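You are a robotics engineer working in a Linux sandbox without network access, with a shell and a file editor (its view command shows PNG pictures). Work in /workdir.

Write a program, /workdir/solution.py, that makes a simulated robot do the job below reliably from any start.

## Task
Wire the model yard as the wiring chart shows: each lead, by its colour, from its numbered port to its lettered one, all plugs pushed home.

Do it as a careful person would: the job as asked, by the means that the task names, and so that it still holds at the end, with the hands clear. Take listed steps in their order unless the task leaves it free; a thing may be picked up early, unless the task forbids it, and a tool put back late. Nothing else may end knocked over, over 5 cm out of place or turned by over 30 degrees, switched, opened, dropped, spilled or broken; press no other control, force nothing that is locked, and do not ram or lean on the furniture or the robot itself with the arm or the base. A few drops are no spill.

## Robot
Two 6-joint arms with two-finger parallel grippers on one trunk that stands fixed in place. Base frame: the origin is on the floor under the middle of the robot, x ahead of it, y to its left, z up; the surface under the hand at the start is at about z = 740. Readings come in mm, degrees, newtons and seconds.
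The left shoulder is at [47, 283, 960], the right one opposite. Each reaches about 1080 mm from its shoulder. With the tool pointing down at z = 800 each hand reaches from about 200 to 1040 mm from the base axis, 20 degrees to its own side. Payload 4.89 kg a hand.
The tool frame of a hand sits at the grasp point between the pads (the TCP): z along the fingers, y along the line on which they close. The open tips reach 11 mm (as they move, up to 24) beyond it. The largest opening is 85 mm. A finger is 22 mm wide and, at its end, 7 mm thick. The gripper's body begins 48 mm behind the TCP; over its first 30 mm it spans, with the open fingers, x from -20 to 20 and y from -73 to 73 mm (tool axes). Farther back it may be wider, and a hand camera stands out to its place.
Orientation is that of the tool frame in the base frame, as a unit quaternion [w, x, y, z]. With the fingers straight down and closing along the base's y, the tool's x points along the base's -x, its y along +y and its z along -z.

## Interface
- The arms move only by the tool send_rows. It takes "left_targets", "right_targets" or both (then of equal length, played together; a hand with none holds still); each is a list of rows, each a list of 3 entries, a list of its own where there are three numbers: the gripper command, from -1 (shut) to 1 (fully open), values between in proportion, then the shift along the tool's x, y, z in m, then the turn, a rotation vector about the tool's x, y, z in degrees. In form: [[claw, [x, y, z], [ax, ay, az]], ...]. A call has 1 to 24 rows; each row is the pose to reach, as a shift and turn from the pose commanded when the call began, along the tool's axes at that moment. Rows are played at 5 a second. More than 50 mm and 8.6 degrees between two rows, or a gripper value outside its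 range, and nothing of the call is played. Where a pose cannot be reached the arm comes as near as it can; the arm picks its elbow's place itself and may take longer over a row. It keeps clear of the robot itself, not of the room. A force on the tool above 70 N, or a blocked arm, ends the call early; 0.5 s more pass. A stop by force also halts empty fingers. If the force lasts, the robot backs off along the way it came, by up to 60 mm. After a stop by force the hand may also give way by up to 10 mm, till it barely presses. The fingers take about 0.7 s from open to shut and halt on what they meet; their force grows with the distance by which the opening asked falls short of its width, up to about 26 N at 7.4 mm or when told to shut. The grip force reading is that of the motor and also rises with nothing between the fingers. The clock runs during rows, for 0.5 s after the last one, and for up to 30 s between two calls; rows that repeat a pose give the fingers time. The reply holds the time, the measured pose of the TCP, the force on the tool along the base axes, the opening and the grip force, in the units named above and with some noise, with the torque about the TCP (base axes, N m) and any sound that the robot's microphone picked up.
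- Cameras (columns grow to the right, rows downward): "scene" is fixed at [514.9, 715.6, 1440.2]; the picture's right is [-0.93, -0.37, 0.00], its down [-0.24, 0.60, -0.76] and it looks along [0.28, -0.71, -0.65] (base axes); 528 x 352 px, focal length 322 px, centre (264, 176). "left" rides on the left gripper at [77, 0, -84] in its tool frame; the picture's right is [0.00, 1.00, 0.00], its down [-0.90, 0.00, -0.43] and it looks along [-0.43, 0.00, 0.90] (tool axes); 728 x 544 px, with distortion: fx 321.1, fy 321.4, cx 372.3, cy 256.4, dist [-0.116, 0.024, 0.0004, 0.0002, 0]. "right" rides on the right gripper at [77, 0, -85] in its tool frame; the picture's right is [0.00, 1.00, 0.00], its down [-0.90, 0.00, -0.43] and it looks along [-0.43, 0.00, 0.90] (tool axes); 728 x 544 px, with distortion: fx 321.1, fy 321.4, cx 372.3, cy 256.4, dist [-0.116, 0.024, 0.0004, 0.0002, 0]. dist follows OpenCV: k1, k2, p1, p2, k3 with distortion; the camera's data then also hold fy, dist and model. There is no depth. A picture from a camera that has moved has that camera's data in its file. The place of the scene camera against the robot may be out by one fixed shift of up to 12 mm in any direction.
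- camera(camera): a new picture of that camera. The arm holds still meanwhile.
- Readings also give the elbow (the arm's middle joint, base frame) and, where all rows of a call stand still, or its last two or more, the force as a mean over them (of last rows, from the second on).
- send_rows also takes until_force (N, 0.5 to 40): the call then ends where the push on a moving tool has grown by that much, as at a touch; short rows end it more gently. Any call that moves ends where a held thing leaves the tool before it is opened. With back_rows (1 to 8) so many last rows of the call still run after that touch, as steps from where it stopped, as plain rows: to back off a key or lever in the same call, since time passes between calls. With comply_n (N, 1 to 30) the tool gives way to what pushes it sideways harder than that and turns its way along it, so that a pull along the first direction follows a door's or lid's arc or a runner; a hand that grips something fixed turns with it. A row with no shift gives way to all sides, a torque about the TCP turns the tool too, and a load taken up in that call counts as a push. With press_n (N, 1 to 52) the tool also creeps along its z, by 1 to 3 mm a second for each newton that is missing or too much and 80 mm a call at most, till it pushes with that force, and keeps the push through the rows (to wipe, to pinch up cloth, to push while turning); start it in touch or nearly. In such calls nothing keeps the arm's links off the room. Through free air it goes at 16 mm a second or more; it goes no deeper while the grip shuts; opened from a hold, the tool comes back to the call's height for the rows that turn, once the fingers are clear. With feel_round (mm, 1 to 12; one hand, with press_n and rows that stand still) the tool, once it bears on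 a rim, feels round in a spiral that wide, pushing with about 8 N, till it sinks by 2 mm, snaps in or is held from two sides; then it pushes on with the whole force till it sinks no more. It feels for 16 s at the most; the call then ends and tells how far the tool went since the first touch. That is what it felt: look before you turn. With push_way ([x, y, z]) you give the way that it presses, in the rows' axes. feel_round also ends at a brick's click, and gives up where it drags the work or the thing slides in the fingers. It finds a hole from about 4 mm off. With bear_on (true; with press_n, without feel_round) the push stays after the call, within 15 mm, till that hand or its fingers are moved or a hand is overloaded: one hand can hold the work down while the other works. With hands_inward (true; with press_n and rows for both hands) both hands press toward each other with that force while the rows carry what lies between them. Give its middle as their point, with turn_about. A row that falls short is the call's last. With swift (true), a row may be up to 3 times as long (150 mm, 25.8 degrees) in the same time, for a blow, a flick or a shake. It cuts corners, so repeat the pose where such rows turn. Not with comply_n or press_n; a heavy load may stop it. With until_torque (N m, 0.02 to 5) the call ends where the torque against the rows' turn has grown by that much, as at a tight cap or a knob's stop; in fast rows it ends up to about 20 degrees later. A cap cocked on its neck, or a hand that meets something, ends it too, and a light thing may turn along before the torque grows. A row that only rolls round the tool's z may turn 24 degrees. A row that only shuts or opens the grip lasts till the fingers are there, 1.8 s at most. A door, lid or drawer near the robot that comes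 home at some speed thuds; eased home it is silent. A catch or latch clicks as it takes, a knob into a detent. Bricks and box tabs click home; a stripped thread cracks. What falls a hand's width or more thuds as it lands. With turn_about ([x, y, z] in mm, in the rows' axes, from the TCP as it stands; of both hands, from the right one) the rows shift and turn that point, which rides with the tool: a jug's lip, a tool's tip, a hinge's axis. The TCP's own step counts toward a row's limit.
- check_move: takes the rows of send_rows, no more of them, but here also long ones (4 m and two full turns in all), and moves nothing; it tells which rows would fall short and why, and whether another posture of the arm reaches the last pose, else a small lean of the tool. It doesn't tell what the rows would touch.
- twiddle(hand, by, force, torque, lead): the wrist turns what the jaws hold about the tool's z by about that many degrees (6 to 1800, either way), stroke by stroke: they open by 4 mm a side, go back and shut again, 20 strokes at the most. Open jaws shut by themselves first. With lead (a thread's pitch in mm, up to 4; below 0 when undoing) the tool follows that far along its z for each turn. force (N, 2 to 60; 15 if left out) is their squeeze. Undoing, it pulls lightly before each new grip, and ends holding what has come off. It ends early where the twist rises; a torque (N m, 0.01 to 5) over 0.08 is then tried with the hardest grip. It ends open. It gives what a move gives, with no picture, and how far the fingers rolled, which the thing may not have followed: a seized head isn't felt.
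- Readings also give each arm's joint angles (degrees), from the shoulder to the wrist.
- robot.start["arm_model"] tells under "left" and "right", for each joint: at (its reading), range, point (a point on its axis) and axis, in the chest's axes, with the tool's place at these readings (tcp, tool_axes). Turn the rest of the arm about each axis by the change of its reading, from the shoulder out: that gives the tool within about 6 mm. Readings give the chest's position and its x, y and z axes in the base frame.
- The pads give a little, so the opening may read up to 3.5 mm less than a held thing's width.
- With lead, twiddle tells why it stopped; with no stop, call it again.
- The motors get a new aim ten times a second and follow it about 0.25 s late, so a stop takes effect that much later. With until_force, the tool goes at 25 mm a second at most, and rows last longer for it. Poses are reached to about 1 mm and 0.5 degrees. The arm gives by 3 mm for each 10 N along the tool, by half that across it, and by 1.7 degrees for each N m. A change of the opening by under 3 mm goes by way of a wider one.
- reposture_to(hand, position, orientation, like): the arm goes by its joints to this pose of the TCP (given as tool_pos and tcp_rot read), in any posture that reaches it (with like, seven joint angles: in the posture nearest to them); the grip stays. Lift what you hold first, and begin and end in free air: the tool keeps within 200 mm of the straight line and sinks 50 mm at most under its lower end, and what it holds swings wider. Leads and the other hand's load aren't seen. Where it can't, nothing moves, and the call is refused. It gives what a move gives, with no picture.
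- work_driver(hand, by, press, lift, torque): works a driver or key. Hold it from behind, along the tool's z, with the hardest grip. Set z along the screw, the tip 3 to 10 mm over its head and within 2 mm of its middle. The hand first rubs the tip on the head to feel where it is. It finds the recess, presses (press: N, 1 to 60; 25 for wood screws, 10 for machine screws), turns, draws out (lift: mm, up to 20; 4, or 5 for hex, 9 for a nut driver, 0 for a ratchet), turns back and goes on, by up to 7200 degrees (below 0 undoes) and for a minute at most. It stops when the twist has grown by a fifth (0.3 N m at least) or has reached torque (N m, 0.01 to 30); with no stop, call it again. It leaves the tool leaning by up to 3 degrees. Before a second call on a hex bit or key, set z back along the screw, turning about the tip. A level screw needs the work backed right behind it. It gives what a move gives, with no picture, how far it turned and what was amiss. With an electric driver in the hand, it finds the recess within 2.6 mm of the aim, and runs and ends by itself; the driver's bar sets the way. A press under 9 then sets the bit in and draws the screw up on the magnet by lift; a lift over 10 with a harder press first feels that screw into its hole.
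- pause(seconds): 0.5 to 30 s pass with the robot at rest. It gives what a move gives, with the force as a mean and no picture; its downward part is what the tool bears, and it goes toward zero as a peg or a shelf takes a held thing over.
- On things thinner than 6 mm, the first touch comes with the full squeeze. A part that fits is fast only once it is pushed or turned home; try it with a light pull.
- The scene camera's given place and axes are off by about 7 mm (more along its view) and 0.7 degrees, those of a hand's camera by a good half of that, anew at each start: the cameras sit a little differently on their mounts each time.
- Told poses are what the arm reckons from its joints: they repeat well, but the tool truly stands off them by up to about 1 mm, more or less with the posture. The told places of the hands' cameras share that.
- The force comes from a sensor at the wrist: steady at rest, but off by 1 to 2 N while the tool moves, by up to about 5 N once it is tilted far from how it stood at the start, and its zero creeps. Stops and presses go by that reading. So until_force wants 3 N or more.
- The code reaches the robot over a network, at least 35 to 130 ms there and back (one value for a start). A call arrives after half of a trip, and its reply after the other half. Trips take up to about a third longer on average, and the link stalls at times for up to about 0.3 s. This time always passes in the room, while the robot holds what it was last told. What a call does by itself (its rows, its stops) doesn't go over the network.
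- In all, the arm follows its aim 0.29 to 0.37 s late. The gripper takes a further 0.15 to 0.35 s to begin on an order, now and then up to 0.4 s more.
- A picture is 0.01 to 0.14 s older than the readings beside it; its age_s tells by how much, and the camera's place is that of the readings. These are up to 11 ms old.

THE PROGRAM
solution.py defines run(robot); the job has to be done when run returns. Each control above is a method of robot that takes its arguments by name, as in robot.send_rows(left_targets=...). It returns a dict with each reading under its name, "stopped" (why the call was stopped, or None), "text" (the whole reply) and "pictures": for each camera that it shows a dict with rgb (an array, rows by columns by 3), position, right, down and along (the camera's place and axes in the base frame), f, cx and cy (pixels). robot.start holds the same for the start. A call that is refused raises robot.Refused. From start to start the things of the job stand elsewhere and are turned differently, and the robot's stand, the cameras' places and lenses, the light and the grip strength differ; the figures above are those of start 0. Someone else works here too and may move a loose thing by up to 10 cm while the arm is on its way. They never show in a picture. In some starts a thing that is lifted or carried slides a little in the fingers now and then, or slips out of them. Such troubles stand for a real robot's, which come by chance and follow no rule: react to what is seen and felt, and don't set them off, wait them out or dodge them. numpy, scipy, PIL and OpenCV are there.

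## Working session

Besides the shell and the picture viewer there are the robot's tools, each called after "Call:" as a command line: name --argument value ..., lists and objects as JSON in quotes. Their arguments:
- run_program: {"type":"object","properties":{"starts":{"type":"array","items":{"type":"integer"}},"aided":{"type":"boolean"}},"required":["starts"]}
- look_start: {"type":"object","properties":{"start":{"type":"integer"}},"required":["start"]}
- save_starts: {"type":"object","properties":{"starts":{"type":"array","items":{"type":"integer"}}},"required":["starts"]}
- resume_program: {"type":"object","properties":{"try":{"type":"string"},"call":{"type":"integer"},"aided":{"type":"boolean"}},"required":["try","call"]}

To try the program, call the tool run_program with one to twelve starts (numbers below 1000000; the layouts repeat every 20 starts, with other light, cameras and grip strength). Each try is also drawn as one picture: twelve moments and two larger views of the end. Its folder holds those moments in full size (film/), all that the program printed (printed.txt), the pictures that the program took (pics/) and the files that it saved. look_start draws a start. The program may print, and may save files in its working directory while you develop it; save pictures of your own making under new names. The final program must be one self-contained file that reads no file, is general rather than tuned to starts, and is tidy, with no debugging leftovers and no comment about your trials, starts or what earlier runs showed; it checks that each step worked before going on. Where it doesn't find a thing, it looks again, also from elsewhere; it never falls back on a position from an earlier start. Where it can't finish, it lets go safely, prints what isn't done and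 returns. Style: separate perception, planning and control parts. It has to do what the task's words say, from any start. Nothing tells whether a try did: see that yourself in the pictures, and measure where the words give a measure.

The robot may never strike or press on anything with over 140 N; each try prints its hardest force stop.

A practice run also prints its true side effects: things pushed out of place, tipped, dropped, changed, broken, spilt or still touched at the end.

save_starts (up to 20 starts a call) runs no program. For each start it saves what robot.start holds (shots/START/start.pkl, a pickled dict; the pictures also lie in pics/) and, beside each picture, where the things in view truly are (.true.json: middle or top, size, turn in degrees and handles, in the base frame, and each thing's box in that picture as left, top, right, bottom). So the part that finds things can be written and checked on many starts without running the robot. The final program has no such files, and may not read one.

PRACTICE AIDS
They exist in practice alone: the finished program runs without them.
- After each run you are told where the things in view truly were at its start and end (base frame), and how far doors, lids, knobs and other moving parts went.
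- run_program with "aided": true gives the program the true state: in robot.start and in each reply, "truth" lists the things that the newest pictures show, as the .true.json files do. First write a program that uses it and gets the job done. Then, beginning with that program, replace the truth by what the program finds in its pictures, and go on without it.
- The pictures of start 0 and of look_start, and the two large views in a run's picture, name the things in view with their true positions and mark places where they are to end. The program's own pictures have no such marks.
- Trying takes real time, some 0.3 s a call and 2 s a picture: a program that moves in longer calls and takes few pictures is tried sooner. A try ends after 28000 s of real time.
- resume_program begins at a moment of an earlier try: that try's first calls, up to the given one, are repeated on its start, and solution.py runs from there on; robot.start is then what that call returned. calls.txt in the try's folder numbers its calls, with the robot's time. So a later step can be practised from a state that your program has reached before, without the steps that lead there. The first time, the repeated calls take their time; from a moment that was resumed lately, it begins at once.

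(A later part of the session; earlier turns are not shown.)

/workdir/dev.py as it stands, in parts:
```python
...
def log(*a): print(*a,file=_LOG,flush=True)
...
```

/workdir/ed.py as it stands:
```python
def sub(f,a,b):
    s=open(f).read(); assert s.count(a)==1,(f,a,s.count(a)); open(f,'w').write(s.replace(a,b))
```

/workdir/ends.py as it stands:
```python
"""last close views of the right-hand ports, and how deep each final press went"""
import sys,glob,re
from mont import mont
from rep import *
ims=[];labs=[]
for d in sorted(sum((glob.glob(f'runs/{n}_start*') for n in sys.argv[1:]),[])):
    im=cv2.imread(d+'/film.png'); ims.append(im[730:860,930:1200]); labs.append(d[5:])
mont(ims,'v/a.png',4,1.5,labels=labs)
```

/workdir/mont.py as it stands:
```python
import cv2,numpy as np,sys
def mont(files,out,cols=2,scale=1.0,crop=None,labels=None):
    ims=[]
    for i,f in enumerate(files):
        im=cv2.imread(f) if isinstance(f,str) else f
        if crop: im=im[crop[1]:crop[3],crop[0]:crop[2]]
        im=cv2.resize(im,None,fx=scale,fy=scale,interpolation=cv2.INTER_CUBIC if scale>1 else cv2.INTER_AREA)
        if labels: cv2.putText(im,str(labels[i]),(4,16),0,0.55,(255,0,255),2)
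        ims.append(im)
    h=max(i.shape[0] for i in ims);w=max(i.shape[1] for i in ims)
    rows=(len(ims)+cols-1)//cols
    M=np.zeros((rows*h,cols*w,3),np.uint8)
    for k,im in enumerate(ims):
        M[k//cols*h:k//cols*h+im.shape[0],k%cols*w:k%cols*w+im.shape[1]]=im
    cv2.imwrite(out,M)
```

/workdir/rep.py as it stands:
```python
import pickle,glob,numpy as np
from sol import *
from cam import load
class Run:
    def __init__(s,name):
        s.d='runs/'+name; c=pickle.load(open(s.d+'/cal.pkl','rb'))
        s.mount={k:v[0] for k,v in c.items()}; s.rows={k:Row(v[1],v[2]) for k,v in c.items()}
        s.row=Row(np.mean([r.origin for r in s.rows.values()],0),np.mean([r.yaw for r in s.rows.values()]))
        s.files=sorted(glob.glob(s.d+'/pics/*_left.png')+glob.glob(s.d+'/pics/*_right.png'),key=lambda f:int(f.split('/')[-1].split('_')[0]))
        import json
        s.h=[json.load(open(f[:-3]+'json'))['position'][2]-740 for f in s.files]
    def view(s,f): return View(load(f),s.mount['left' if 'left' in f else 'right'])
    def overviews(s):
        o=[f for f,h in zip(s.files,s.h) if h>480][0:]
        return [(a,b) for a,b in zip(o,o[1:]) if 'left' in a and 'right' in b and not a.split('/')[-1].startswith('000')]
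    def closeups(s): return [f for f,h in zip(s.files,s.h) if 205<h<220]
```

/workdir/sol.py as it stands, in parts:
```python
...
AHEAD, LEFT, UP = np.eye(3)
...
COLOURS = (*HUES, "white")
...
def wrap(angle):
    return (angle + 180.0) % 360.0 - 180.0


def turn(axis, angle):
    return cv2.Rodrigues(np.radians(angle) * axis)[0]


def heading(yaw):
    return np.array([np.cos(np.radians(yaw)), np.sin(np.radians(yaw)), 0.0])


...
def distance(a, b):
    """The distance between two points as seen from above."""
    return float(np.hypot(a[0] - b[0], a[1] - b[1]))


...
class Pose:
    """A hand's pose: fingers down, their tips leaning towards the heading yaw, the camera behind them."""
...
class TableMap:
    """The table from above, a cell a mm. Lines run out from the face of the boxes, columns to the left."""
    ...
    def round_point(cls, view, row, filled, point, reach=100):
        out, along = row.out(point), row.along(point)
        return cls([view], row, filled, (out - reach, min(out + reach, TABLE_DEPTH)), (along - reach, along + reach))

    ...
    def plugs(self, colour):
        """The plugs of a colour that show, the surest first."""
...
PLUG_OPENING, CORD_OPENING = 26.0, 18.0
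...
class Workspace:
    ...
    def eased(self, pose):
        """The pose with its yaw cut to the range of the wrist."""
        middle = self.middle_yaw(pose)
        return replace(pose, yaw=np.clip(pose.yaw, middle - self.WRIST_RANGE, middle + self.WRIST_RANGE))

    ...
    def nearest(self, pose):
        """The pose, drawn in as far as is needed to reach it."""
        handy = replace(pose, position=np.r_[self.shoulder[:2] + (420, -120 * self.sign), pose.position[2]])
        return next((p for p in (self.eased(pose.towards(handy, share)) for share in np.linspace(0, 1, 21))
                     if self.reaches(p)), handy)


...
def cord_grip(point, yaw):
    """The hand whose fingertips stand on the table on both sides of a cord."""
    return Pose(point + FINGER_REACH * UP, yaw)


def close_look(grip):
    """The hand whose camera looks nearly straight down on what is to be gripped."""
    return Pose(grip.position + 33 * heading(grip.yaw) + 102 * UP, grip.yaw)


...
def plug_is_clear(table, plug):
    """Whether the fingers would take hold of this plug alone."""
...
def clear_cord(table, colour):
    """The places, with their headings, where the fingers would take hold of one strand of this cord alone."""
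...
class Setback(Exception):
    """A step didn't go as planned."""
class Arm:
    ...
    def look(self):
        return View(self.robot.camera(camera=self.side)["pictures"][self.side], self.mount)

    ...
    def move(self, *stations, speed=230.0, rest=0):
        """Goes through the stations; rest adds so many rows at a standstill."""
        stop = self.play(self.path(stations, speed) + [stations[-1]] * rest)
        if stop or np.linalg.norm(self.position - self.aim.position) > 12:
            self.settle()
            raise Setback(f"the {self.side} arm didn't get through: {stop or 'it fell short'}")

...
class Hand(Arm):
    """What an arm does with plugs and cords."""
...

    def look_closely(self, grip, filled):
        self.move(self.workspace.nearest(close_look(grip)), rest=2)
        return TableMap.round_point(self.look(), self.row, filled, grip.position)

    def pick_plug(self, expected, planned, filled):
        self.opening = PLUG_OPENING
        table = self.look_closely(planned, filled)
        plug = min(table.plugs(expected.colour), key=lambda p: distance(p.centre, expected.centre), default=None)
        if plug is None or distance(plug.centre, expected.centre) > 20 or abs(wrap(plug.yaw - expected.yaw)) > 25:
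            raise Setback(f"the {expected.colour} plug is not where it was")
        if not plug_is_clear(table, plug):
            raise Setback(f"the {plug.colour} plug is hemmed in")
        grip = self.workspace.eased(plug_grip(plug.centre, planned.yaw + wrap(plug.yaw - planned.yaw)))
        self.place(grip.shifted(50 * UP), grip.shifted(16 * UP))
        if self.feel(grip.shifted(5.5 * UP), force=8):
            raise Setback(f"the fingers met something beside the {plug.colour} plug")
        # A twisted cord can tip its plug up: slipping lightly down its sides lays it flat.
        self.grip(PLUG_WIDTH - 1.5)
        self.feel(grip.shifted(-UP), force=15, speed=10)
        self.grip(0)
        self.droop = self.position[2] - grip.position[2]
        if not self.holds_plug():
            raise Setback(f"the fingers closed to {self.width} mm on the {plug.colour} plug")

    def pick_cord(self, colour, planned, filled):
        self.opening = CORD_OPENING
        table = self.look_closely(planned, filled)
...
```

View /workdir/v/a.png

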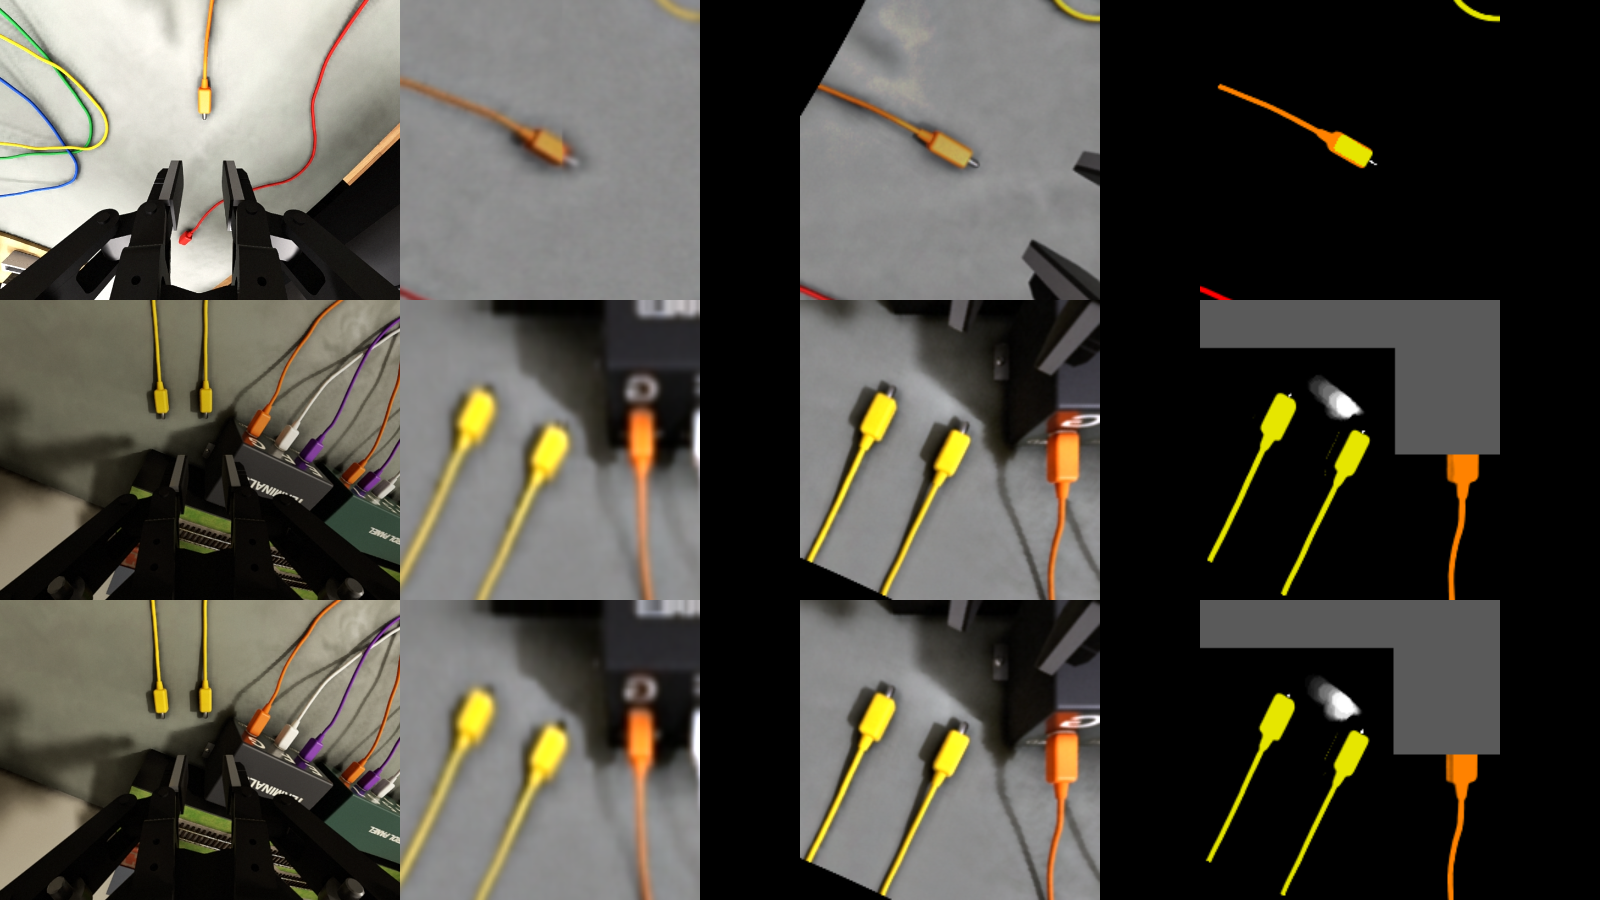

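```bash
cd /workdir && cp sol.py old/sol_20of20.py && python - <<'E'
from ed import sub
sub('src/h_plan.py','''def close_look(grip):
    """The hand whose camera looks nearly straight down on what is to be gripped."""
    return Pose(grip.position + 33 * heading(grip.yaw) + 102 * UP, grip.yaw)
''','''def close_looks(grip):
    """The hands whose camera looks at what is to be gripped: nearly straight down, then aslant from behind."""
    return [Pose(grip.position + turn(UP, grip.yaw) @ turn(LEFT, -lean) @ (33, 0, 102), grip.yaw, lean)
            for lean in (0, 20)]
''')
sub('src/n_skills.py','''    def look_closely(self, grip, filled):
        self.move(self.workspace.nearest(close_look(grip)), rest=2)
        return TableMap.round_point(self.look(), self.row, filled, grip.position)

    def pick_plug(self, expected, planned, filled):
        self.opening = PLUG_OPENING
        table = self.look_closely(planned, filled)
        plug = min(table.plugs(expected.colour), key=lambda p: distance(p.centre, expected.centre), default=None)
        if plug is None or distance(plug.centre, expected.centre) > 20 or abs(wrap(plug.yaw - expected.yaw)) > 25:
            raise Setback(f"the {expected.colour} plug is not where it was")
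        if not plug_is_clear(table, plug):
            raise Setback(f"the {plug.colour} plug is hemmed in")
''','''    def look_closely(self, grip, filled):
        """Maps of the table round a grip, each from another viewpoint."""
        for pose in close_looks(grip):
            self.move(self.workspace.nearest(pose), rest=2)
            yield TableMap.round_point(self.look(), self.row, filled, grip.position)

    def find_plug(self, expected, planned, filled):
        for table in self.look_closely(planned, filled):
            plug = min(table.plugs(expected.colour), key=lambda p: distance(p.centre, expected.centre), default=None)
            if plug and distance(plug.centre, expected.centre) <= 20 and abs(wrap(plug.yaw - expected.yaw)) <= 25:
                if not plug_is_clear(table, plug):
                    raise Setback(f"the {plug.colour} plug is hemmed in")
                return plug
        raise Setback(f"the {expected.colour} plug is not seen where it was")

    def find_cord(self, colour, planned, filled):
        for table in self.look_closely(planned, filled):
            place = min(clear_cord(table, colour), key=lambda p: distance(p[0], planned.position), default=None)
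            if place and distance(place[0], planned.position) <= 40:
                return place
        raise Setback(f"the {colour} cord can't be taken where it was")

    def pick_plug(self, expected, planned, filled):
        self.opening = PLUG_OPENING
        plug = self.find_plug(expected, planned, filled)
''')
sub('src/n_skills.py','''        table = self.look_closely(planned, filled)
        place = min(clear_cord(table, colour), key=lambda p: distance(p[0], planned.position), default=None)
        if place is None or distance(place[0], planned.position) > 40:
            raise Setback(f"the {colour} cord can't be taken where it was")
        grip = self.workspace.eased(cord_grip(place[0], planned.yaw + wrap(2 * (place[1] - planned.yaw)) / 2))
''','''        point, yaw = self.find_cord(colour, planned, filled)
        grip = self.workspace.eased(cord_grip(point, planned.yaw + wrap(2 * (yaw - planned.yaw)) / 2))
''')
E
sh build.sh; python lint.py sol.py; cat > x3.py <<'E'

# practice hook: take both close looks, log how they differ, and always go by the second
_lc=Hand.look_closely
def _second(self,grip,filled):
    a,b=list(_lc(self,grip,filled))
    def near(t): return min(((c,p) for c in COLOURS for p in t.plugs(c)),key=lambda x:distance(x[1].centre,grip.position),default=None)
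    p,q=near(a),near(b)
    if p and q:
        d=q[1].centre-p[1].centre
        log('LOOKS',p[0],q[0],'ahead %.1f aside %.1f yaw %.0f like %.2f %.2f'%(d@heading(p[1].yaw),d@heading(p[1].yaw+90),wrap(q[1].yaw-p[1].yaw),p[1].likeness,q[1].likeness))
    else: log('LOOKS',p and p[0],q and q[0])
    yield b
Hand.look_closely=_second
E
cat sol.py dev.py x3.py > solution.py; python -c "
from sol import *
print(close_looks(Pose(np.zeros(3),90)))"
```

```text
attrs never read set()
undefined set()
[Pose(position=array([2.02066722e-15, 3.30000000e+01, 1.02000000e+02]), yaw=90, lean=0, roll=0.0), Pose(position=array([-2.37348682e-16, -3.87619813e+00,  1.07135312e+02]), yaw=90, lean=20, roll=0.0)]
```

Call:
run_program --starts '[202,210]' --aided true

```text
start 202: the program ran to its end; ended at 1063 s after 561 calls; force stops 0; side effects: none; picture: runs/029_start202/film.png
truly, at the start (base frame, mm): red lead middle [670.0, -159.0, 744.0]; red plug middle [798.0, -170.0, 747.0], turned -106.0 degrees; red plug middle [782.0, -222.0, 747.0], turned -108.0 degrees; blue lead middle [655.0, 170.0, 743.0]; blue plug middle [760.0, 243.0, 747.0], turned -67.0 degrees; blue plug middle [781.0, 194.0, 747.0], turned -67.0 degrees; yellow lead middle [761.0, -417.0, 743.0]; yellow plug middle [886.0, -446.0, 747.0], turned -116.0 degrees; yellow plug middle [863.0, -495.0, 747.0], turned -116.0 degrees; green lead middle [666.0, 62.0, 743.0]; green plug middle [792.0, 46.0, 747.0], turned -120.0 degrees; green plug middle [776.0, -7.0, 747.0], turned -110.0 degrees; white lead middle [728.0, -260.0, 743.0]; white plug middle [858.0, -236.0, 747.0], turned -104.0 degrees; white plug middle [845.0, -289.0, 747.0], turned -104.0 degrees; purple lead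 middle [743.0, 80.0, 743.0]
truly, at the end (base frame, mm): red lead middle [757.0, 90.0, 755.0]; red plug middle [876.0, 160.0, 774.0], turned -90.0 degrees; red plug middle [876.0, 9.0, 774.0], turned -91.0 degrees; blue lead middle [766.0, 85.0, 752.0]; blue plug middle [876.0, 200.0, 774.0], turned -90.0 degrees; blue plug middle [876.0, -28.0, 774.0], turned -90.0 degrees; yellow lead middle [756.0, 2.0, 754.0]; yellow plug middle [876.0, 81.0, 774.0], turned -91.0 degrees; yellow plug middle [876.0, -64.0, 774.0], turned -90.0 degrees; green lead middle [765.0, 11.0, 751.0]; green plug middle [876.0, 120.0, 774.0], turned -90.0 degrees; green plug middle [876.0, -100.0, 774.0], turned -90.0 degrees; white lead middle [763.0, -249.0, 753.0]; white plug middle [876.0, -136.0, 774.0], turned -90.0 degrees; white plug middle [876.0, -330.0, 774.0], turned -90.0 degrees; purple lead middle [756.0, -243.0, 755.0]
all leads are wired

start 210: the program ran to its end; ended at 969 s after 542 calls; force stops 0; side effects: none; picture: runs/029_start210/film.png
truly, at the start (base frame, mm): red lead middle [492.0, -237.0, 744.0]; red plug middle [597.0, -189.0, 747.0], turned -89.0 degrees; red plug middle [631.0, -238.0, 747.0], turned -85.0 degrees; blue lead middle [443.0, 208.0, 743.0]; blue plug middle [565.0, 246.0, 747.0], turned -85.0 degrees; blue plug middle [570.0, 192.0, 747.0], turned -85.0 degrees; yellow lead middle [524.0, -452.0, 743.0]; yellow plug middle [631.0, -381.0, 747.0], turned -68.0 degrees; yellow plug middle [651.0, -431.0, 747.0], turned -68.0 degrees; green lead middle [493.0, 44.0, 743.0]; green plug middle [620.0, 25.0, 747.0], turned -111.0 degrees; green plug middle [601.0, -26.0, 747.0], turned -111.0 degrees;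 white lead middle [492.0, -273.0, 743.0]; white plug middle [620.0, -284.0, 747.0], turned -99.0 degrees; white plug middle [606.0, -331.0, 747.0], turned -106.0 degrees; purple lead middle [556.0, 140.0, 743.0]
truly, at the end (base frame, mm): red lead middle [608.0, 89.0, 753.0]; red plug middle [726.0, 160.0, 774.0], turned -90.0 degrees; red plug middle [726.0, 8.0, 774.0], turned -90.0 degrees; blue lead middle [615.0, 82.0, 756.0]; blue plug middle [726.0, 200.0, 774.0], turned -90.0 degrees; blue plug middle [726.0, -28.0, 774.0], turned -90.0 degrees; yellow lead middle [606.0, 12.0, 753.0]; yellow plug middle [726.0, 80.0, 774.0], turned -90.0 degrees; yellow plug middle [726.0, -64.0, 774.0], turned -90.0 degrees; green lead middle [614.0, 10.0, 752.0]; green plug middle [726.0, 120.0, 774.0], turned -90.0 degrees; green plug middle [726.0, -100.0, 774.0], turned -90.0 degrees; white lead middle [611.0, -235.0, 752.0]; white plug middle [726.0, -136.0, 774.0], turned -90.0 degrees; white plug middle [726.0, -330.0, 774.0], turned -90.0 degrees; purple lead middle [605.0, -239.0, 754.0]
all leads are wired
```

```bash
cd /workdir && grep -hE "LOOKS|SETBACK" runs/029_start*/log.txt; python lint.py sol.py; md5sum sol.py solution.py
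```

```text
LOOKS purple purple ahead 1.2 aside 0.1 yaw 0 like 0.91 0.91
LOOKS orange orange ahead 2.1 aside 0.4 yaw 2 like 0.90 0.92
LOOKS green green ahead 2.2 aside 0.1 yaw 0 like 0.91 0.91
LOOKS green green ahead 1.4 aside -0.0 yaw 0 like 0.91 0.92
LOOKS blue blue ahead 3.0 aside -0.4 yaw 0 like 0.91 0.92
LOOKS blue blue ahead 2.2 aside -0.3 yaw 0 like 0.91 0.92
LOOKS yellow yellow ahead 1.9 aside 0.4 yaw 0 like 0.90 0.92
LOOKS yellow yellow ahead 2.0 aside -0.1 yaw 0 like 0.91 0.91
LOOKS red red ahead 2.1 aside 0.1 yaw 2 like 0.91 0.91
LOOKS red red ahead 2.0 aside 0.1 yaw 0 like 0.92 0.92
LOOKS red red ahead 2.3 aside 0.2 yaw 0 like 0.92 0.93
LOOKS white white ahead 2.2 aside -0.3 yaw 0 like 0.87 0.87
LOOKS white white ahead 2.1 aside -0.6 yaw 0 like 0.84 0.88
LOOKS orange orange ahead 2.0 aside -0.1 yaw 0 like 0.91 0.92
LOOKS orange orange ahead 2.0 aside -1.0 yaw 0 like 0.91 0.93
LOOKS purple purple ahead 2.9 aside -0.1 yaw 2 like 0.91 0.92
LOOKS purple purple ahead 2.2 aside -0.3 yaw 0 like 0.90 0.93
LOOKS red red ahead 2.0 aside -0.1 yaw 0 like 0.88 0.91
LOOKS orange orange ahead 2.0 aside -0.1 yaw 0 like 0.91 0.92
LOOKS white white ahead 1.8 aside 0.4 yaw 0 like 0.89 0.91
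LOOKS white white ahead 2.2 aside -0.3 yaw 0 like 0.87 0.88
LOOKS purple purple ahead 2.0 aside 0.2 yaw 0 like 0.90 0.92
LOOKS purple purple ahead 2.8 aside 0.2 yaw 0 like 0.90 0.90
LOOKS green green ahead 1.9 aside 0.4 yaw 2 like 0.90 0.91
LOOKS green green ahead 2.4 aside -0.3 yaw 0 like 0.90 0.91
LOOKS yellow yellow ahead 2.0 aside -0.4 yaw -2 like 0.90 0.92
LOOKS yellow yellow ahead 1.9 aside 0.6 yaw 0 like 0.93 0.93
LOOKS orange orange ahead 2.0 aside -0.1 yaw 0 like 0.91 0.93
LOOKS orange orange ahead 1.8 aside -0.5 yaw -2 like 0.92 0.90
LOOKS red red ahead 2.0 aside 0.1 yaw 0 like 0.92 0.91
LOOKS red red ahead 2.3 aside 0.2 yaw 0 like 0.92 0.93
LOOKS blue blue ahead 2.1 aside 0.7 yaw 2 like 0.92 0.93
LOOKS blue blue ahead 2.4 aside 0.2 yaw 0 like 0.92 0.94
attrs never read set()
undefined set()
6f84f229f0b4a6f101e70539d9abbecf  sol.py
c42eeb7668a3a82d0bbe8e6b8efc2abf  solution.py
```

```bash
cd /workdir && cp -r src old/src_second && cp sol.py solution.py && md5sum solution.py && python lint.py solution.py && grep -cE "open\(|truth|pickle|imwrite|log\(\*" solution.py
```

```text
6f84f229f0b4a6f101e70539d9abbecf  solution.py
attrs never read set()
undefined set()
0
```

Call:
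run_program --starts '[420,421,422,423,424,425,426,427,428,429]'

```text
start 420: the program ran to its end; ended at 1123 s after 569 calls; force stops 0; side effects: none; picture: runs/030_start420/film.png
truly, at the start (base frame, mm): red lead middle [543.0, -116.0, 743.0]; red plug middle [662.0, -69.0, 747.0], turned -81.0 degrees; red plug middle [671.0, -123.0, 747.0], turned -81.0 degrees; blue lead middle [563.0, 377.0, 743.0]; blue plug middle [691.0, 380.0, 747.0], turned -101.0 degrees; blue plug middle [681.0, 327.0, 747.0], turned -101.0 degrees; yellow lead middle [587.0, -269.0, 744.0]; yellow plug middle [709.0, -310.0, 747.0], turned -121.0 degrees; yellow plug middle [681.0, -356.0, 747.0], turned -121.0 degrees; green lead middle [622.0, 173.0, 743.0]; green plug middle [747.0, 147.0, 747.0], turned -114.0 degrees; green plug middle [725.0, 97.0, 747.0], turned -114.0 degrees; white lead middle [576.0, -280.0, 744.0]; white plug middle [679.0, -200.0, 747.0], turned -69.0 degrees; white plug middle [699.0, -253.0, 747.0], turned -67.0 degrees; purple lead middle [626.0, 282.0, 743.0]
truly, at the end (base frame, mm): red lead middle [657.0, 190.0, 754.0]; red plug middle [776.0, 260.0, 774.0], turned -90.0 degrees; red plug middle [776.0, 108.0, 774.0], turned -90.0 degrees; blue lead middle [665.0, 182.0, 758.0]; blue plug middle [776.0, 300.0, 774.0], turned -90.0 degrees; blue plug middle [776.0, 72.0, 774.0], turned -90.0 degrees; yellow lead middle [659.0, 113.0, 750.0]; yellow plug middle [776.0, 180.0, 774.0], turned -90.0 degrees; yellow plug middle [776.0, 36.0, 774.0], turned -90.0 degrees; green lead middle [666.0, 120.0, 755.0]; green plug middle [776.0, 220.0, 774.0], turned -90.0 degrees; green plug middle [776.0, 0.0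, 774.0], turned 141.0 degrees; white lead middle [691.0, -159.0, 755.0]; white plug middle [776.0, -36.0, 774.0], turned 90.0 degrees; white plug middle [776.0, -230.0, 774.0], turned 90.0 degrees; purple lead middle [658.0, -142.0, 751.0]
all leads are wired

start 421: the program ran to its end; ended at 1125 s after 563 calls; force stops 0; side effects: none; picture: runs/030_start421/film.png
truly, at the start (base frame, mm): red lead middle [513.0, -148.0, 743.0]; red plug middle [620.0, -78.0, 747.0], turned -69.0 degrees; red plug middle [639.0, -128.0, 747.0], turned -72.0 degrees; blue lead middle [470.0, 246.0, 743.0]; blue plug middle [596.0, 270.0, 747.0], turned -91.0 degrees; blue plug middle [595.0, 216.0, 747.0], turned -91.0 degrees; yellow lead middle [543.0, -308.0, 743.0]; yellow plug middle [667.0, -276.0, 747.0], turned -87.0 degrees; yellow plug middle [670.0, -330.0, 747.0], turned -87.0 degrees; green lead middle [477.0, -7.0, 743.0]; green plug middle [590.0, 55.0, 747.0], turned -74.0 degrees; green plug middle [605.0, 3.0, 747.0], turned -74.0 degrees; white lead middle [482.0, -206.0, 744.0]; white plug middle [598.0, -177.0, 747.0], turned -90.0 degrees; white plug middle [616.0, -227.0, 747.0], turned -90.0 degrees; purple lead middle [569.0, 245.0, 747.0]
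truly, at the end (base frame, mm): red lead middle [609.0, 168.0, 756.0]; red plug middle [726.0, 260.0, 774.0], turned -66.0 degrees; red plug middle [726.0, 108.0, 774.0], turned -90.0 degrees; blue lead middle [617.0, 187.0, 751.0]; blue plug middle [726.0, 300.0, 774.0], turned -89.0 degrees; blue plug middle [726.0, 72.0, 774.0], turned -90.0 degrees; yellow lead middle [607.0, 100.0, 753.0]; yellow plug middle [726.0, 180.0, 774.0], turned -90.0 degrees; yellow plug middle [726.0, 36.0, 774.0], turned -90.0 degrees; green lead middle [614.0, 109.0, 754.0]; green plug middle [726.0, 220.0, 774.0], turned -90.0 degrees; green plug middle [726.0, 0.0, 774.0], turned -90.0 degrees; white lead middle [611.0, -138.0, 754.0]; white plug middle [726.0, -36.0, 774.0], turned -90.0 degrees; white plug middle [726.0, -230.0, 774.0], turned -90.0 degrees; purple lead middle [606.0, -122.0, 754.0]
all leads are wired

start 422: the program ran to its end; ended at 1052 s after 554 calls; force stops 0; side effects: none; picture: runs/030_start422/film.png
truly, at the start (base frame, mm): red lead middle [670.0, -159.0, 744.0]; red plug middle [798.0, -170.0, 747.0], turned -106.0 degrees; red plug middle [782.0, -222.0, 747.0], turned -108.0 degrees; blue lead middle [655.0, 170.0, 743.0]; blue plug middle [760.0, 243.0, 747.0], turned -67.0 degrees; blue plug middle [781.0, 194.0, 747.0], turned -67.0 degrees; yellow lead middle [761.0, -417.0, 743.0]; yellow plug middle [886.0, -446.0, 747.0], turned -116.0 degrees; yellow plug middle [863.0, -495.0, 747.0], turned -116.0 degrees; green lead middle [666.0, 62.0, 743.0]; green plug middle [792.0, 46.0, 747.0], turned -120.0 degrees; green plug middle [776.0, -7.0, 747.0], turned -110.0 degrees; white lead middle [728.0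, -260.0, 743.0]; white plug middle [858.0, -236.0, 747.0], turned -104.0 degrees; white plug middle [845.0, -289.0, 747.0], turned -104.0 degrees; purple lead middle [743.0, 80.0, 743.0]
truly, at the end (base frame, mm): red lead middle [757.0, 89.0, 753.0]; red plug middle [876.0, 160.0, 774.0], turned -90.0 degrees; red plug middle [876.0, 8.0, 774.0], turned -90.0 degrees; blue lead middle [767.0, 86.0, 751.0]; blue plug middle [876.0, 200.0, 774.0], turned -90.0 degrees; blue plug middle [876.0, -28.0, 774.0], turned -90.0 degrees; yellow lead middle [756.0, 3.0, 755.0]; yellow plug middle [876.0, 80.0, 774.0], turned -90.0 degrees; yellow plug middle [876.0, -64.0, 774.0], turned -90.0 degrees; green lead middle [766.0, 23.0, 755.0]; green plug middle [876.0, 120.0, 774.0], turned -90.0 degrees; green plug middle [876.0, -100.0, 774.0], turned 171.0 degrees; white lead middle [763.0, -248.0, 752.0]; white plug middle [876.0, -136.0, 774.0], turned -90.0 degrees; white plug middle [876.0, -330.0, 774.0], turned -90.0 degrees; purple lead middle [756.0, -242.0, 754.0]
all leads are wired

start 423: the program ran to its end; ended at 916 s after 485 calls; force stops 0; side effects: none; picture: runs/030_start423/film.png
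truly, at the start (base frame, mm): red lead middle [672.0, -149.0, 743.0]; red plug middle [799.0, -130.0, 747.0], turned -94.0 degrees; red plug middle [795.0, -184.0, 747.0], turned -94.0 degrees; blue lead middle [652.0, 245.0, 743.0]; blue plug middle [789.0, 278.0, 747.0], turned -77.0 degrees; blue plug middle [759.0, 228.0, 747.0], turned -73.0 degrees; yellow lead middle [805.0, -353.0, 743.0]; yellow plug middle [929.0, -397.0, 747.0], turned -129.0 degrees; yellow plug middle [895.0, -439.0, 747.0], turned -129.0 degrees; green lead middle [640.0, 28.0, 743.0]; green plug middle [757.0, 80.0, 747.0], turned -78.0 degrees; green plug middle [768.0, 27.0, 747.0], turned -78.0 degrees; white lead middle [642.0, -271.0, 743.0]; white plug middle [765.0, -233.0, 747.0], turned -85.0 degrees; white plug middle [770.0, -287.0, 747.0], turned -85.0 degrees; purple lead middle [641.0, 145.0, 743.0]
truly, at the end (base frame, mm): red lead middle [757.0, 139.0, 754.0]; red plug middle [876.0, 210.0, 774.0], turned -90.0 degrees; red plug middle [876.0, 58.0, 774.0], turned -90.0 degrees; blue lead middle [766.0, 133.0, 752.0]; blue plug middle [876.0, 250.0, 774.0], turned -90.0 degrees; blue plug middle [876.0, 22.0, 774.0], turned -90.0 degrees; yellow lead middle [758.0, 43.0, 755.0]; yellow plug middle [876.0, 130.0, 774.0], turned -90.0 degrees; yellow plug middle [876.0, -14.0, 774.0], turned -90.0 degrees; green lead middle [765.0, 58.0, 752.0]; green plug middle [876.0, 170.0, 774.0], turned -90.0 degrees; green plug middle [876.0, -50.0, 774.0], turned -90.0 degrees; white lead middle [762.0, -181.0, 751.0]; white plug middle [876.0, -86.0, 774.0], turned -90.0 degrees; white plug middle [876.0, -280.0, 774.0], turned -90.0 degrees; purple lead middle [755.0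, -191.0, 755.0]
all leads are wired

start 424: the program ran to its end; ended at 987 s after 523 calls; force stops 0; side effects: none; picture: runs/030_start424/film.png
truly, at the start (base frame, mm): red lead middle [645.0, -152.0, 743.0]; red plug middle [772.0, -133.0, 747.0], turned -94.0 degrees; red plug middle [769.0, -187.0, 747.0], turned -94.0 degrees; blue lead middle [617.0, 233.0, 743.0]; blue plug middle [710.0, 319.0, 747.0], turned -57.0 degrees; blue plug middle [739.0, 276.0, 747.0], turned -57.0 degrees; yellow lead middle [672.0, -410.0, 743.0]; yellow plug middle [798.0, -384.0, 747.0], turned -90.0 degrees; yellow plug middle [797.0, -438.0, 747.0], turned -90.0 degrees; green lead middle [647.0, 121.0, 745.0]; green plug middle [773.0, 96.0, 747.0], turned -114.0 degrees; green plug middle [751.0, 47.0, 747.0], turned -113.0 degrees; white lead middle [586.0, -293.0, 743.0]; white plug middle [698.0, -230.0, 747.0], turned -72.0 degrees; white plug middle [714.0, -281.0, 747.0], turned -72.0 degrees; purple lead middle [614.0, 129.0, 743.0]
truly, at the end (base frame, mm): red lead middle [707.0, 141.0, 753.0]; red plug middle [826.0, 210.0, 774.0], turned -90.0 degrees; red plug middle [826.0, 58.0, 774.0], turned -90.0 degrees; blue lead middle [716.0, 137.0, 752.0]; blue plug middle [826.0, 250.0, 774.0], turned -90.0 degrees; blue plug middle [826.0, 22.0, 774.0], turned -90.0 degrees; yellow lead middle [706.0, 50.0, 754.0]; yellow plug middle [826.0, 130.0, 774.0], turned -90.0 degrees; yellow plug middle [826.0, -14.0, 773.0], turned -90.0 degrees; green lead middle [715.0, 58.0, 753.0]; green plug middle [826.0, 170.0, 774.0], turned -90.0 degrees; green plug middle [826.0, -50.0, 774.0], turned -90.0 degrees; white lead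 middle [711.0, -185.0, 752.0]; white plug middle [826.0, -86.0, 774.0], turned -90.0 degrees; white plug middle [826.0, -280.0, 774.0], turned -90.0 degrees; purple lead middle [708.0, -193.0, 752.0]
all leads are wired

start 425: the program ran to its end; ended at 915 s after 506 calls; force stops 0; side effects: none; picture: runs/030_start425/film.png
truly, at the start (base frame, mm): red lead middle [672.0, -67.0, 743.0]; red plug middle [795.0, -72.0, 747.0], turned -100.0 degrees; red plug middle [791.0, -125.0, 747.0], turned -110.0 degrees; blue lead middle [680.0, 415.0, 748.0]; blue plug middle [805.0, 396.0, 747.0], turned -114.0 degrees; blue plug middle [784.0, 347.0, 747.0], turned -114.0 degrees; yellow lead middle [549.0, -308.0, 743.0]; yellow plug middle [673.0, -278.0, 747.0], turned -88.0 degrees; yellow plug middle [675.0, -332.0, 747.0], turned -88.0 degrees; green lead middle [607.0, 54.0, 743.0]; green plug middle [720.0, 119.0, 747.0], turned -70.0 degrees; green plug middle [731.0, 72.0, 747.0], turned -70.0 degrees; white lead middle [646.0, -156.0, 743.0]; white plug middle [766.0, -202.0, 747.0], turned -123.0 degrees; white plug middle [736.0, -247.0, 747.0], turned -123.0 degrees; purple lead middle [657.0, 267.0, 743.0]
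truly, at the end (base frame, mm): red lead middle [708.0, 191.0, 751.0]; red plug middle [826.0, 260.0, 774.0], turned -90.0 degrees; red plug middle [826.0, 108.0, 774.0], turned -90.0 degrees; blue lead middle [716.0, 181.0, 757.0]; blue plug middle [826.0, 300.0, 774.0], turned -90.0 degrees; blue plug middle [826.0, 72.0, 773.0], turned -90.0 degrees; yellow lead middle [706.0, 101.0, 755.0]; yellow plug middle [826.0, 180.0, 774.0], turned -90.0 degrees; yellow plug middle [826.0, 36.0, 774.0], turned -90.0 degrees; green lead middle [715.0, 112.0, 751.0]; green plug middle [826.0, 220.0, 774.0], turned -90.0 degrees; green plug middle [826.0, 0.0, 774.0], turned -90.0 degrees; white lead middle [711.0, -136.0, 752.0]; white plug middle [826.0, -36.0, 774.0], turned -90.0 degrees; white plug middle [826.0, -230.0, 774.0], turned -90.0 degrees; purple lead middle [705.0, -130.0, 754.0]
all leads are wired

start 426: the program ran to its end; ended at 1004 s after 496 calls; force stops 0; side effects: none; picture: runs/030_start426/film.png
truly, at the start (base frame, mm): red lead middle [596.0, -189.0, 743.0]; red plug middle [722.0, -171.0, 747.0], turned -94.0 degrees; red plug middle [718.0, -225.0, 747.0], turned -94.0 degrees; blue lead middle [527.0, 135.0, 743.0]; blue plug middle [650.0, 171.0, 747.0], turned -86.0 degrees; blue plug middle [654.0, 117.0, 747.0], turned -86.0 degrees; yellow lead middle [684.0, -386.0, 743.0]; yellow plug middle [810.0, -414.0, 747.0], turned -114.0 degrees; yellow plug middle [787.0, -463.0, 747.0], turned -114.0 degrees; green lead middle [563.0, -10.0, 743.0]; green plug middle [688.0, 21.0, 747.0], turned -88.0 degrees; green plug middle [690.0, -33.0, 747.0], turned -88.0 degrees; white lead middle [500.0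, -228.0, 743.0]; white plug middle [627.0, -210.0, 747.0], turned -94.0 degrees; white plug middle [623.0, -264.0, 747.0], turned -94.0 degrees; purple lead middle [605.0, 74.0, 746.0]
truly, at the end (base frame, mm): red lead middle [657.0, 87.0, 754.0]; red plug middle [776.0, 160.0, 774.0], turned -90.0 degrees; red plug middle [776.0, 8.0, 774.0], turned -90.0 degrees; blue lead middle [666.0, 83.0, 752.0]; blue plug middle [776.0, 200.0, 774.0], turned -89.0 degrees; blue plug middle [776.0, -28.0, 774.0], turned -90.0 degrees; yellow lead middle [657.0, 0.0, 754.0]; yellow plug middle [776.0, 80.0, 774.0], turned -90.0 degrees; yellow plug middle [776.0, -64.0, 774.0], turned -90.0 degrees; green lead middle [665.0, 8.0, 752.0]; green plug middle [776.0, 120.0, 774.0], turned -90.0 degrees; green plug middle [776.0, -100.0, 774.0], turned -90.0 degrees; white lead middle [661.0, -236.0, 752.0]; white plug middle [776.0, -136.0, 774.0], turned -90.0 degrees; white plug middle [776.0, -330.0, 774.0], turned -90.0 degrees; purple lead middle [657.0, -234.0, 757.0]
all leads are wired

start 427: the program ran to its end; ended at 1173 s after 591 calls; force stops 0; side effects: none; picture: runs/030_start427/film.png
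truly, at the start (base frame, mm): red lead middle [468.0, 47.0, 743.0]; red plug middle [596.0, 36.0, 747.0], turned -94.0 degrees; red plug middle [584.0, 0.0, 747.0], turned -106.0 degrees; blue lead middle [478.0, 437.0, 743.0]; blue plug middle [605.0, 408.0, 747.0], turned -119.0 degrees; blue plug middle [579.0, 360.0, 747.0], turned -119.0 degrees; yellow lead middle [639.0, -247.0, 743.0]; yellow plug middle [761.0, -288.0, 747.0], turned -121.0 degrees; yellow plug middle [733.0, -335.0, 747.0], turned -121.0 degrees; green lead middle [566.0, 118.0, 743.0]; green plug middle [680.0, 180.0, 747.0], turned -73.0 degrees; green plug middle [694.0, 127.0, 747.0], turned -74.0 degrees; white lead middle [513.0, -183.0, 743.0]; white plug middle [624.0, -117.0, 747.0], turned -70.0 degrees; white plug middle [641.0, -169.0, 747.0], turned -70.0 degrees; purple lead middle [532.0, 272.0, 743.0]
truly, at the end (base frame, mm): red lead middle [609.0, 243.0, 751.0]; red plug middle [726.0, 310.0, 774.0], turned -90.0 degrees; red plug middle [726.0, 158.0, 774.0], turned -90.0 degrees; blue lead middle [616.0, 230.0, 757.0]; blue plug middle [726.0, 350.0, 774.0], turned 64.0 degrees; blue plug middle [726.0, 122.0, 774.0], turned -90.0 degrees; yellow lead middle [640.0, 124.0, 762.0]; yellow plug middle [726.0, 86.0, 774.0], turned -90.0 degrees; yellow plug middle [726.0, 230.0, 774.0], turned -90.0 degrees; green lead middle [615.0, 160.0, 751.0]; green plug middle [726.0, 270.0, 774.0], turned -90.0 degrees; green plug middle [726.0, 50.0, 774.0], turned -90.0 degrees; white lead middle [611.0, -78.0, 760.0]; white plug middle [726.0, 14.0, 774.0], turned 78.0 degrees; white plug middle [726.0, -180.0, 774.0], turned -164.0 degrees; purple lead middle [606.0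, -74.0, 752.0]
all leads are wired

start 428: the program ran to its end; ended at 1021 s after 518 calls; force stops 0; side effects: none; picture: runs/030_start428/film.png
truly, at the start (base frame, mm): red lead middle [607.0, -30.0, 743.0]; red plug middle [727.0, -70.0, 747.0], turned -117.0 degrees; red plug middle [702.0, -118.0, 747.0], turned -117.0 degrees; blue lead middle [528.0, 253.0, 743.0]; blue plug middle [634.0, 322.0, 747.0], turned -71.0 degrees; blue plug middle [656.0, 273.0, 747.0], turned -76.0 degrees; yellow lead middle [502.0, -270.0, 743.0]; yellow plug middle [629.0, -291.0, 747.0], turned -111.0 degrees; yellow plug middle [610.0, -341.0, 747.0], turned -111.0 degrees; green lead middle [611.0, 85.0, 743.0]; green plug middle [726.0, 142.0, 747.0], turned -76.0 degrees; green plug middle [740.0, 90.0, 747.0], turned -76.0 degrees; white lead middle [593.0, -203.0, 743.0]; white plug middle [720.0, -187.0, 747.0], turned -95.0 degrees; white plug middle [716.0, -241.0, 747.0], turned -95.0 degrees; purple lead middle [595.0, 236.0, 743.0]
truly, at the end (base frame, mm): red lead middle [657.0, 191.0, 754.0]; red plug middle [776.0, 260.0, 774.0], turned -90.0 degrees; red plug middle [776.0, 108.0, 774.0], turned -90.0 degrees; blue lead middle [667.0, 183.0, 752.0]; blue plug middle [776.0, 300.0, 774.0], turned -90.0 degrees; blue plug middle [776.0, 72.0, 774.0], turned -90.0 degrees; yellow lead middle [656.0, 101.0, 755.0]; yellow plug middle [776.0, 180.0, 774.0], turned -90.0 degrees; yellow plug middle [776.0, 36.0, 774.0], turned -90.0 degrees; green lead middle [664.0, 109.0, 752.0]; green plug middle [776.0, 220.0, 774.0], turned -90.0 degrees; green plug middle [776.0, 0.0, 774.0], turned -90.0 degrees; white lead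 middle [662.0, -136.0, 751.0]; white plug middle [776.0, -36.0, 774.0], turned -90.0 degrees; white plug middle [776.0, -230.0, 774.0], turned -90.0 degrees; purple lead middle [655.0, -123.0, 754.0]
all leads are wired

start 429: the program ran to its end; ended at 971 s after 494 calls; force stops 0; side effects: none; picture: runs/030_start429/film.png
truly, at the start (base frame, mm): red lead middle [654.0, -80.0, 743.0]; red plug middle [771.0, -133.0, 747.0], turned -125.0 degrees; red plug middle [739.0, -176.0, 747.0], turned -124.0 degrees; blue lead middle [682.0, 230.0, 743.0]; blue plug middle [766.0, 326.0, 747.0], turned -53.0 degrees; blue plug middle [799.0, 283.0, 747.0], turned -53.0 degrees; yellow lead middle [608.0, -409.0, 743.0]; yellow plug middle [727.0, -360.0, 747.0], turned -80.0 degrees; yellow plug middle [737.0, -413.0, 747.0], turned -80.0 degrees; green lead middle [575.0, -35.0, 743.0]; green plug middle [694.0, 15.0, 747.0], turned -79.0 degrees; green plug middle [703.0, -39.0, 747.0], turned -79.0 degrees; white lead middle [623.0, -275.0, 743.0]; white plug middle [749.0, -248.0, 747.0], turned -90.0 degrees; white plug middle [749.0, -302.0, 747.0], turned -90.0 degrees; purple lead middle [602.0, 189.0, 743.0]
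truly, at the end (base frame, mm): red lead middle [708.0, 143.0, 753.0]; red plug middle [826.0, 210.0, 774.0], turned -90.0 degrees; red plug middle [826.0, 58.0, 774.0], turned -90.0 degrees; blue lead middle [718.0, 139.0, 753.0]; blue plug middle [826.0, 250.0, 774.0], turned 94.0 degrees; blue plug middle [826.0, 22.0, 774.0], turned -90.0 degrees; yellow lead middle [707.0, 50.0, 752.0]; yellow plug middle [826.0, 130.0, 774.0], turned -90.0 degrees; yellow plug middle [826.0, -14.0, 774.0], turned -90.0 degrees; green lead middle [715.0, 57.0, 752.0]; green plug middle [826.0, 170.0, 774.0], turned -90.0 degrees; green plug middle [826.0, -50.0, 774.0], turned -90.0 degrees; white lead middle [711.0, -182.0, 752.0]; white plug middle [826.0, -86.0, 774.0], turned -90.0 degrees; white plug middle [826.0, -280.0, 774.0], turned -90.0 degrees; purple lead middle [705.0, -173.0, 754.0]
all leads are wired
```

```bash
cd /workdir && python depth.py 030 && python ends.py 030
```

```text
030_start420 5:27.0 6:27.5 7:28.0 E:28.0 F:27.5 G:28.0
030_start421 5:27.5 6:28.0 7:28.0 E:28.5 F:29.0 G:28.5
030_start422 5:28.0 6:28.0 7:28.5 E:28.5 F:28.5 G:28.5
030_start423 5:27.5 6:28.0 7:28.5 E:28.5 F:29.0 G:28.5
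030_start424 5:27.5 6:28.0 7:28.0 E:28.5 F:28.5 G:28.5
030_start425 5:28.0 6:28.0 7:29.0 E:29.5 F:29.5 G:29.0
030_start426 5:28.0 6:27.5 7:28.0 E:29.0 F:28.5 G:28.5
030_start427 5:27.5 6:28.0 7:28.5 E:28.5 F:28.5 G:28.5
030_start428 5:27.5 6:29.0 7:28.5 E:28.5 F:29.0 G:29.0
030_start429 5:27.0 6:28.0 7:28.0 E:28.5 F:28.5 G:28.5
```

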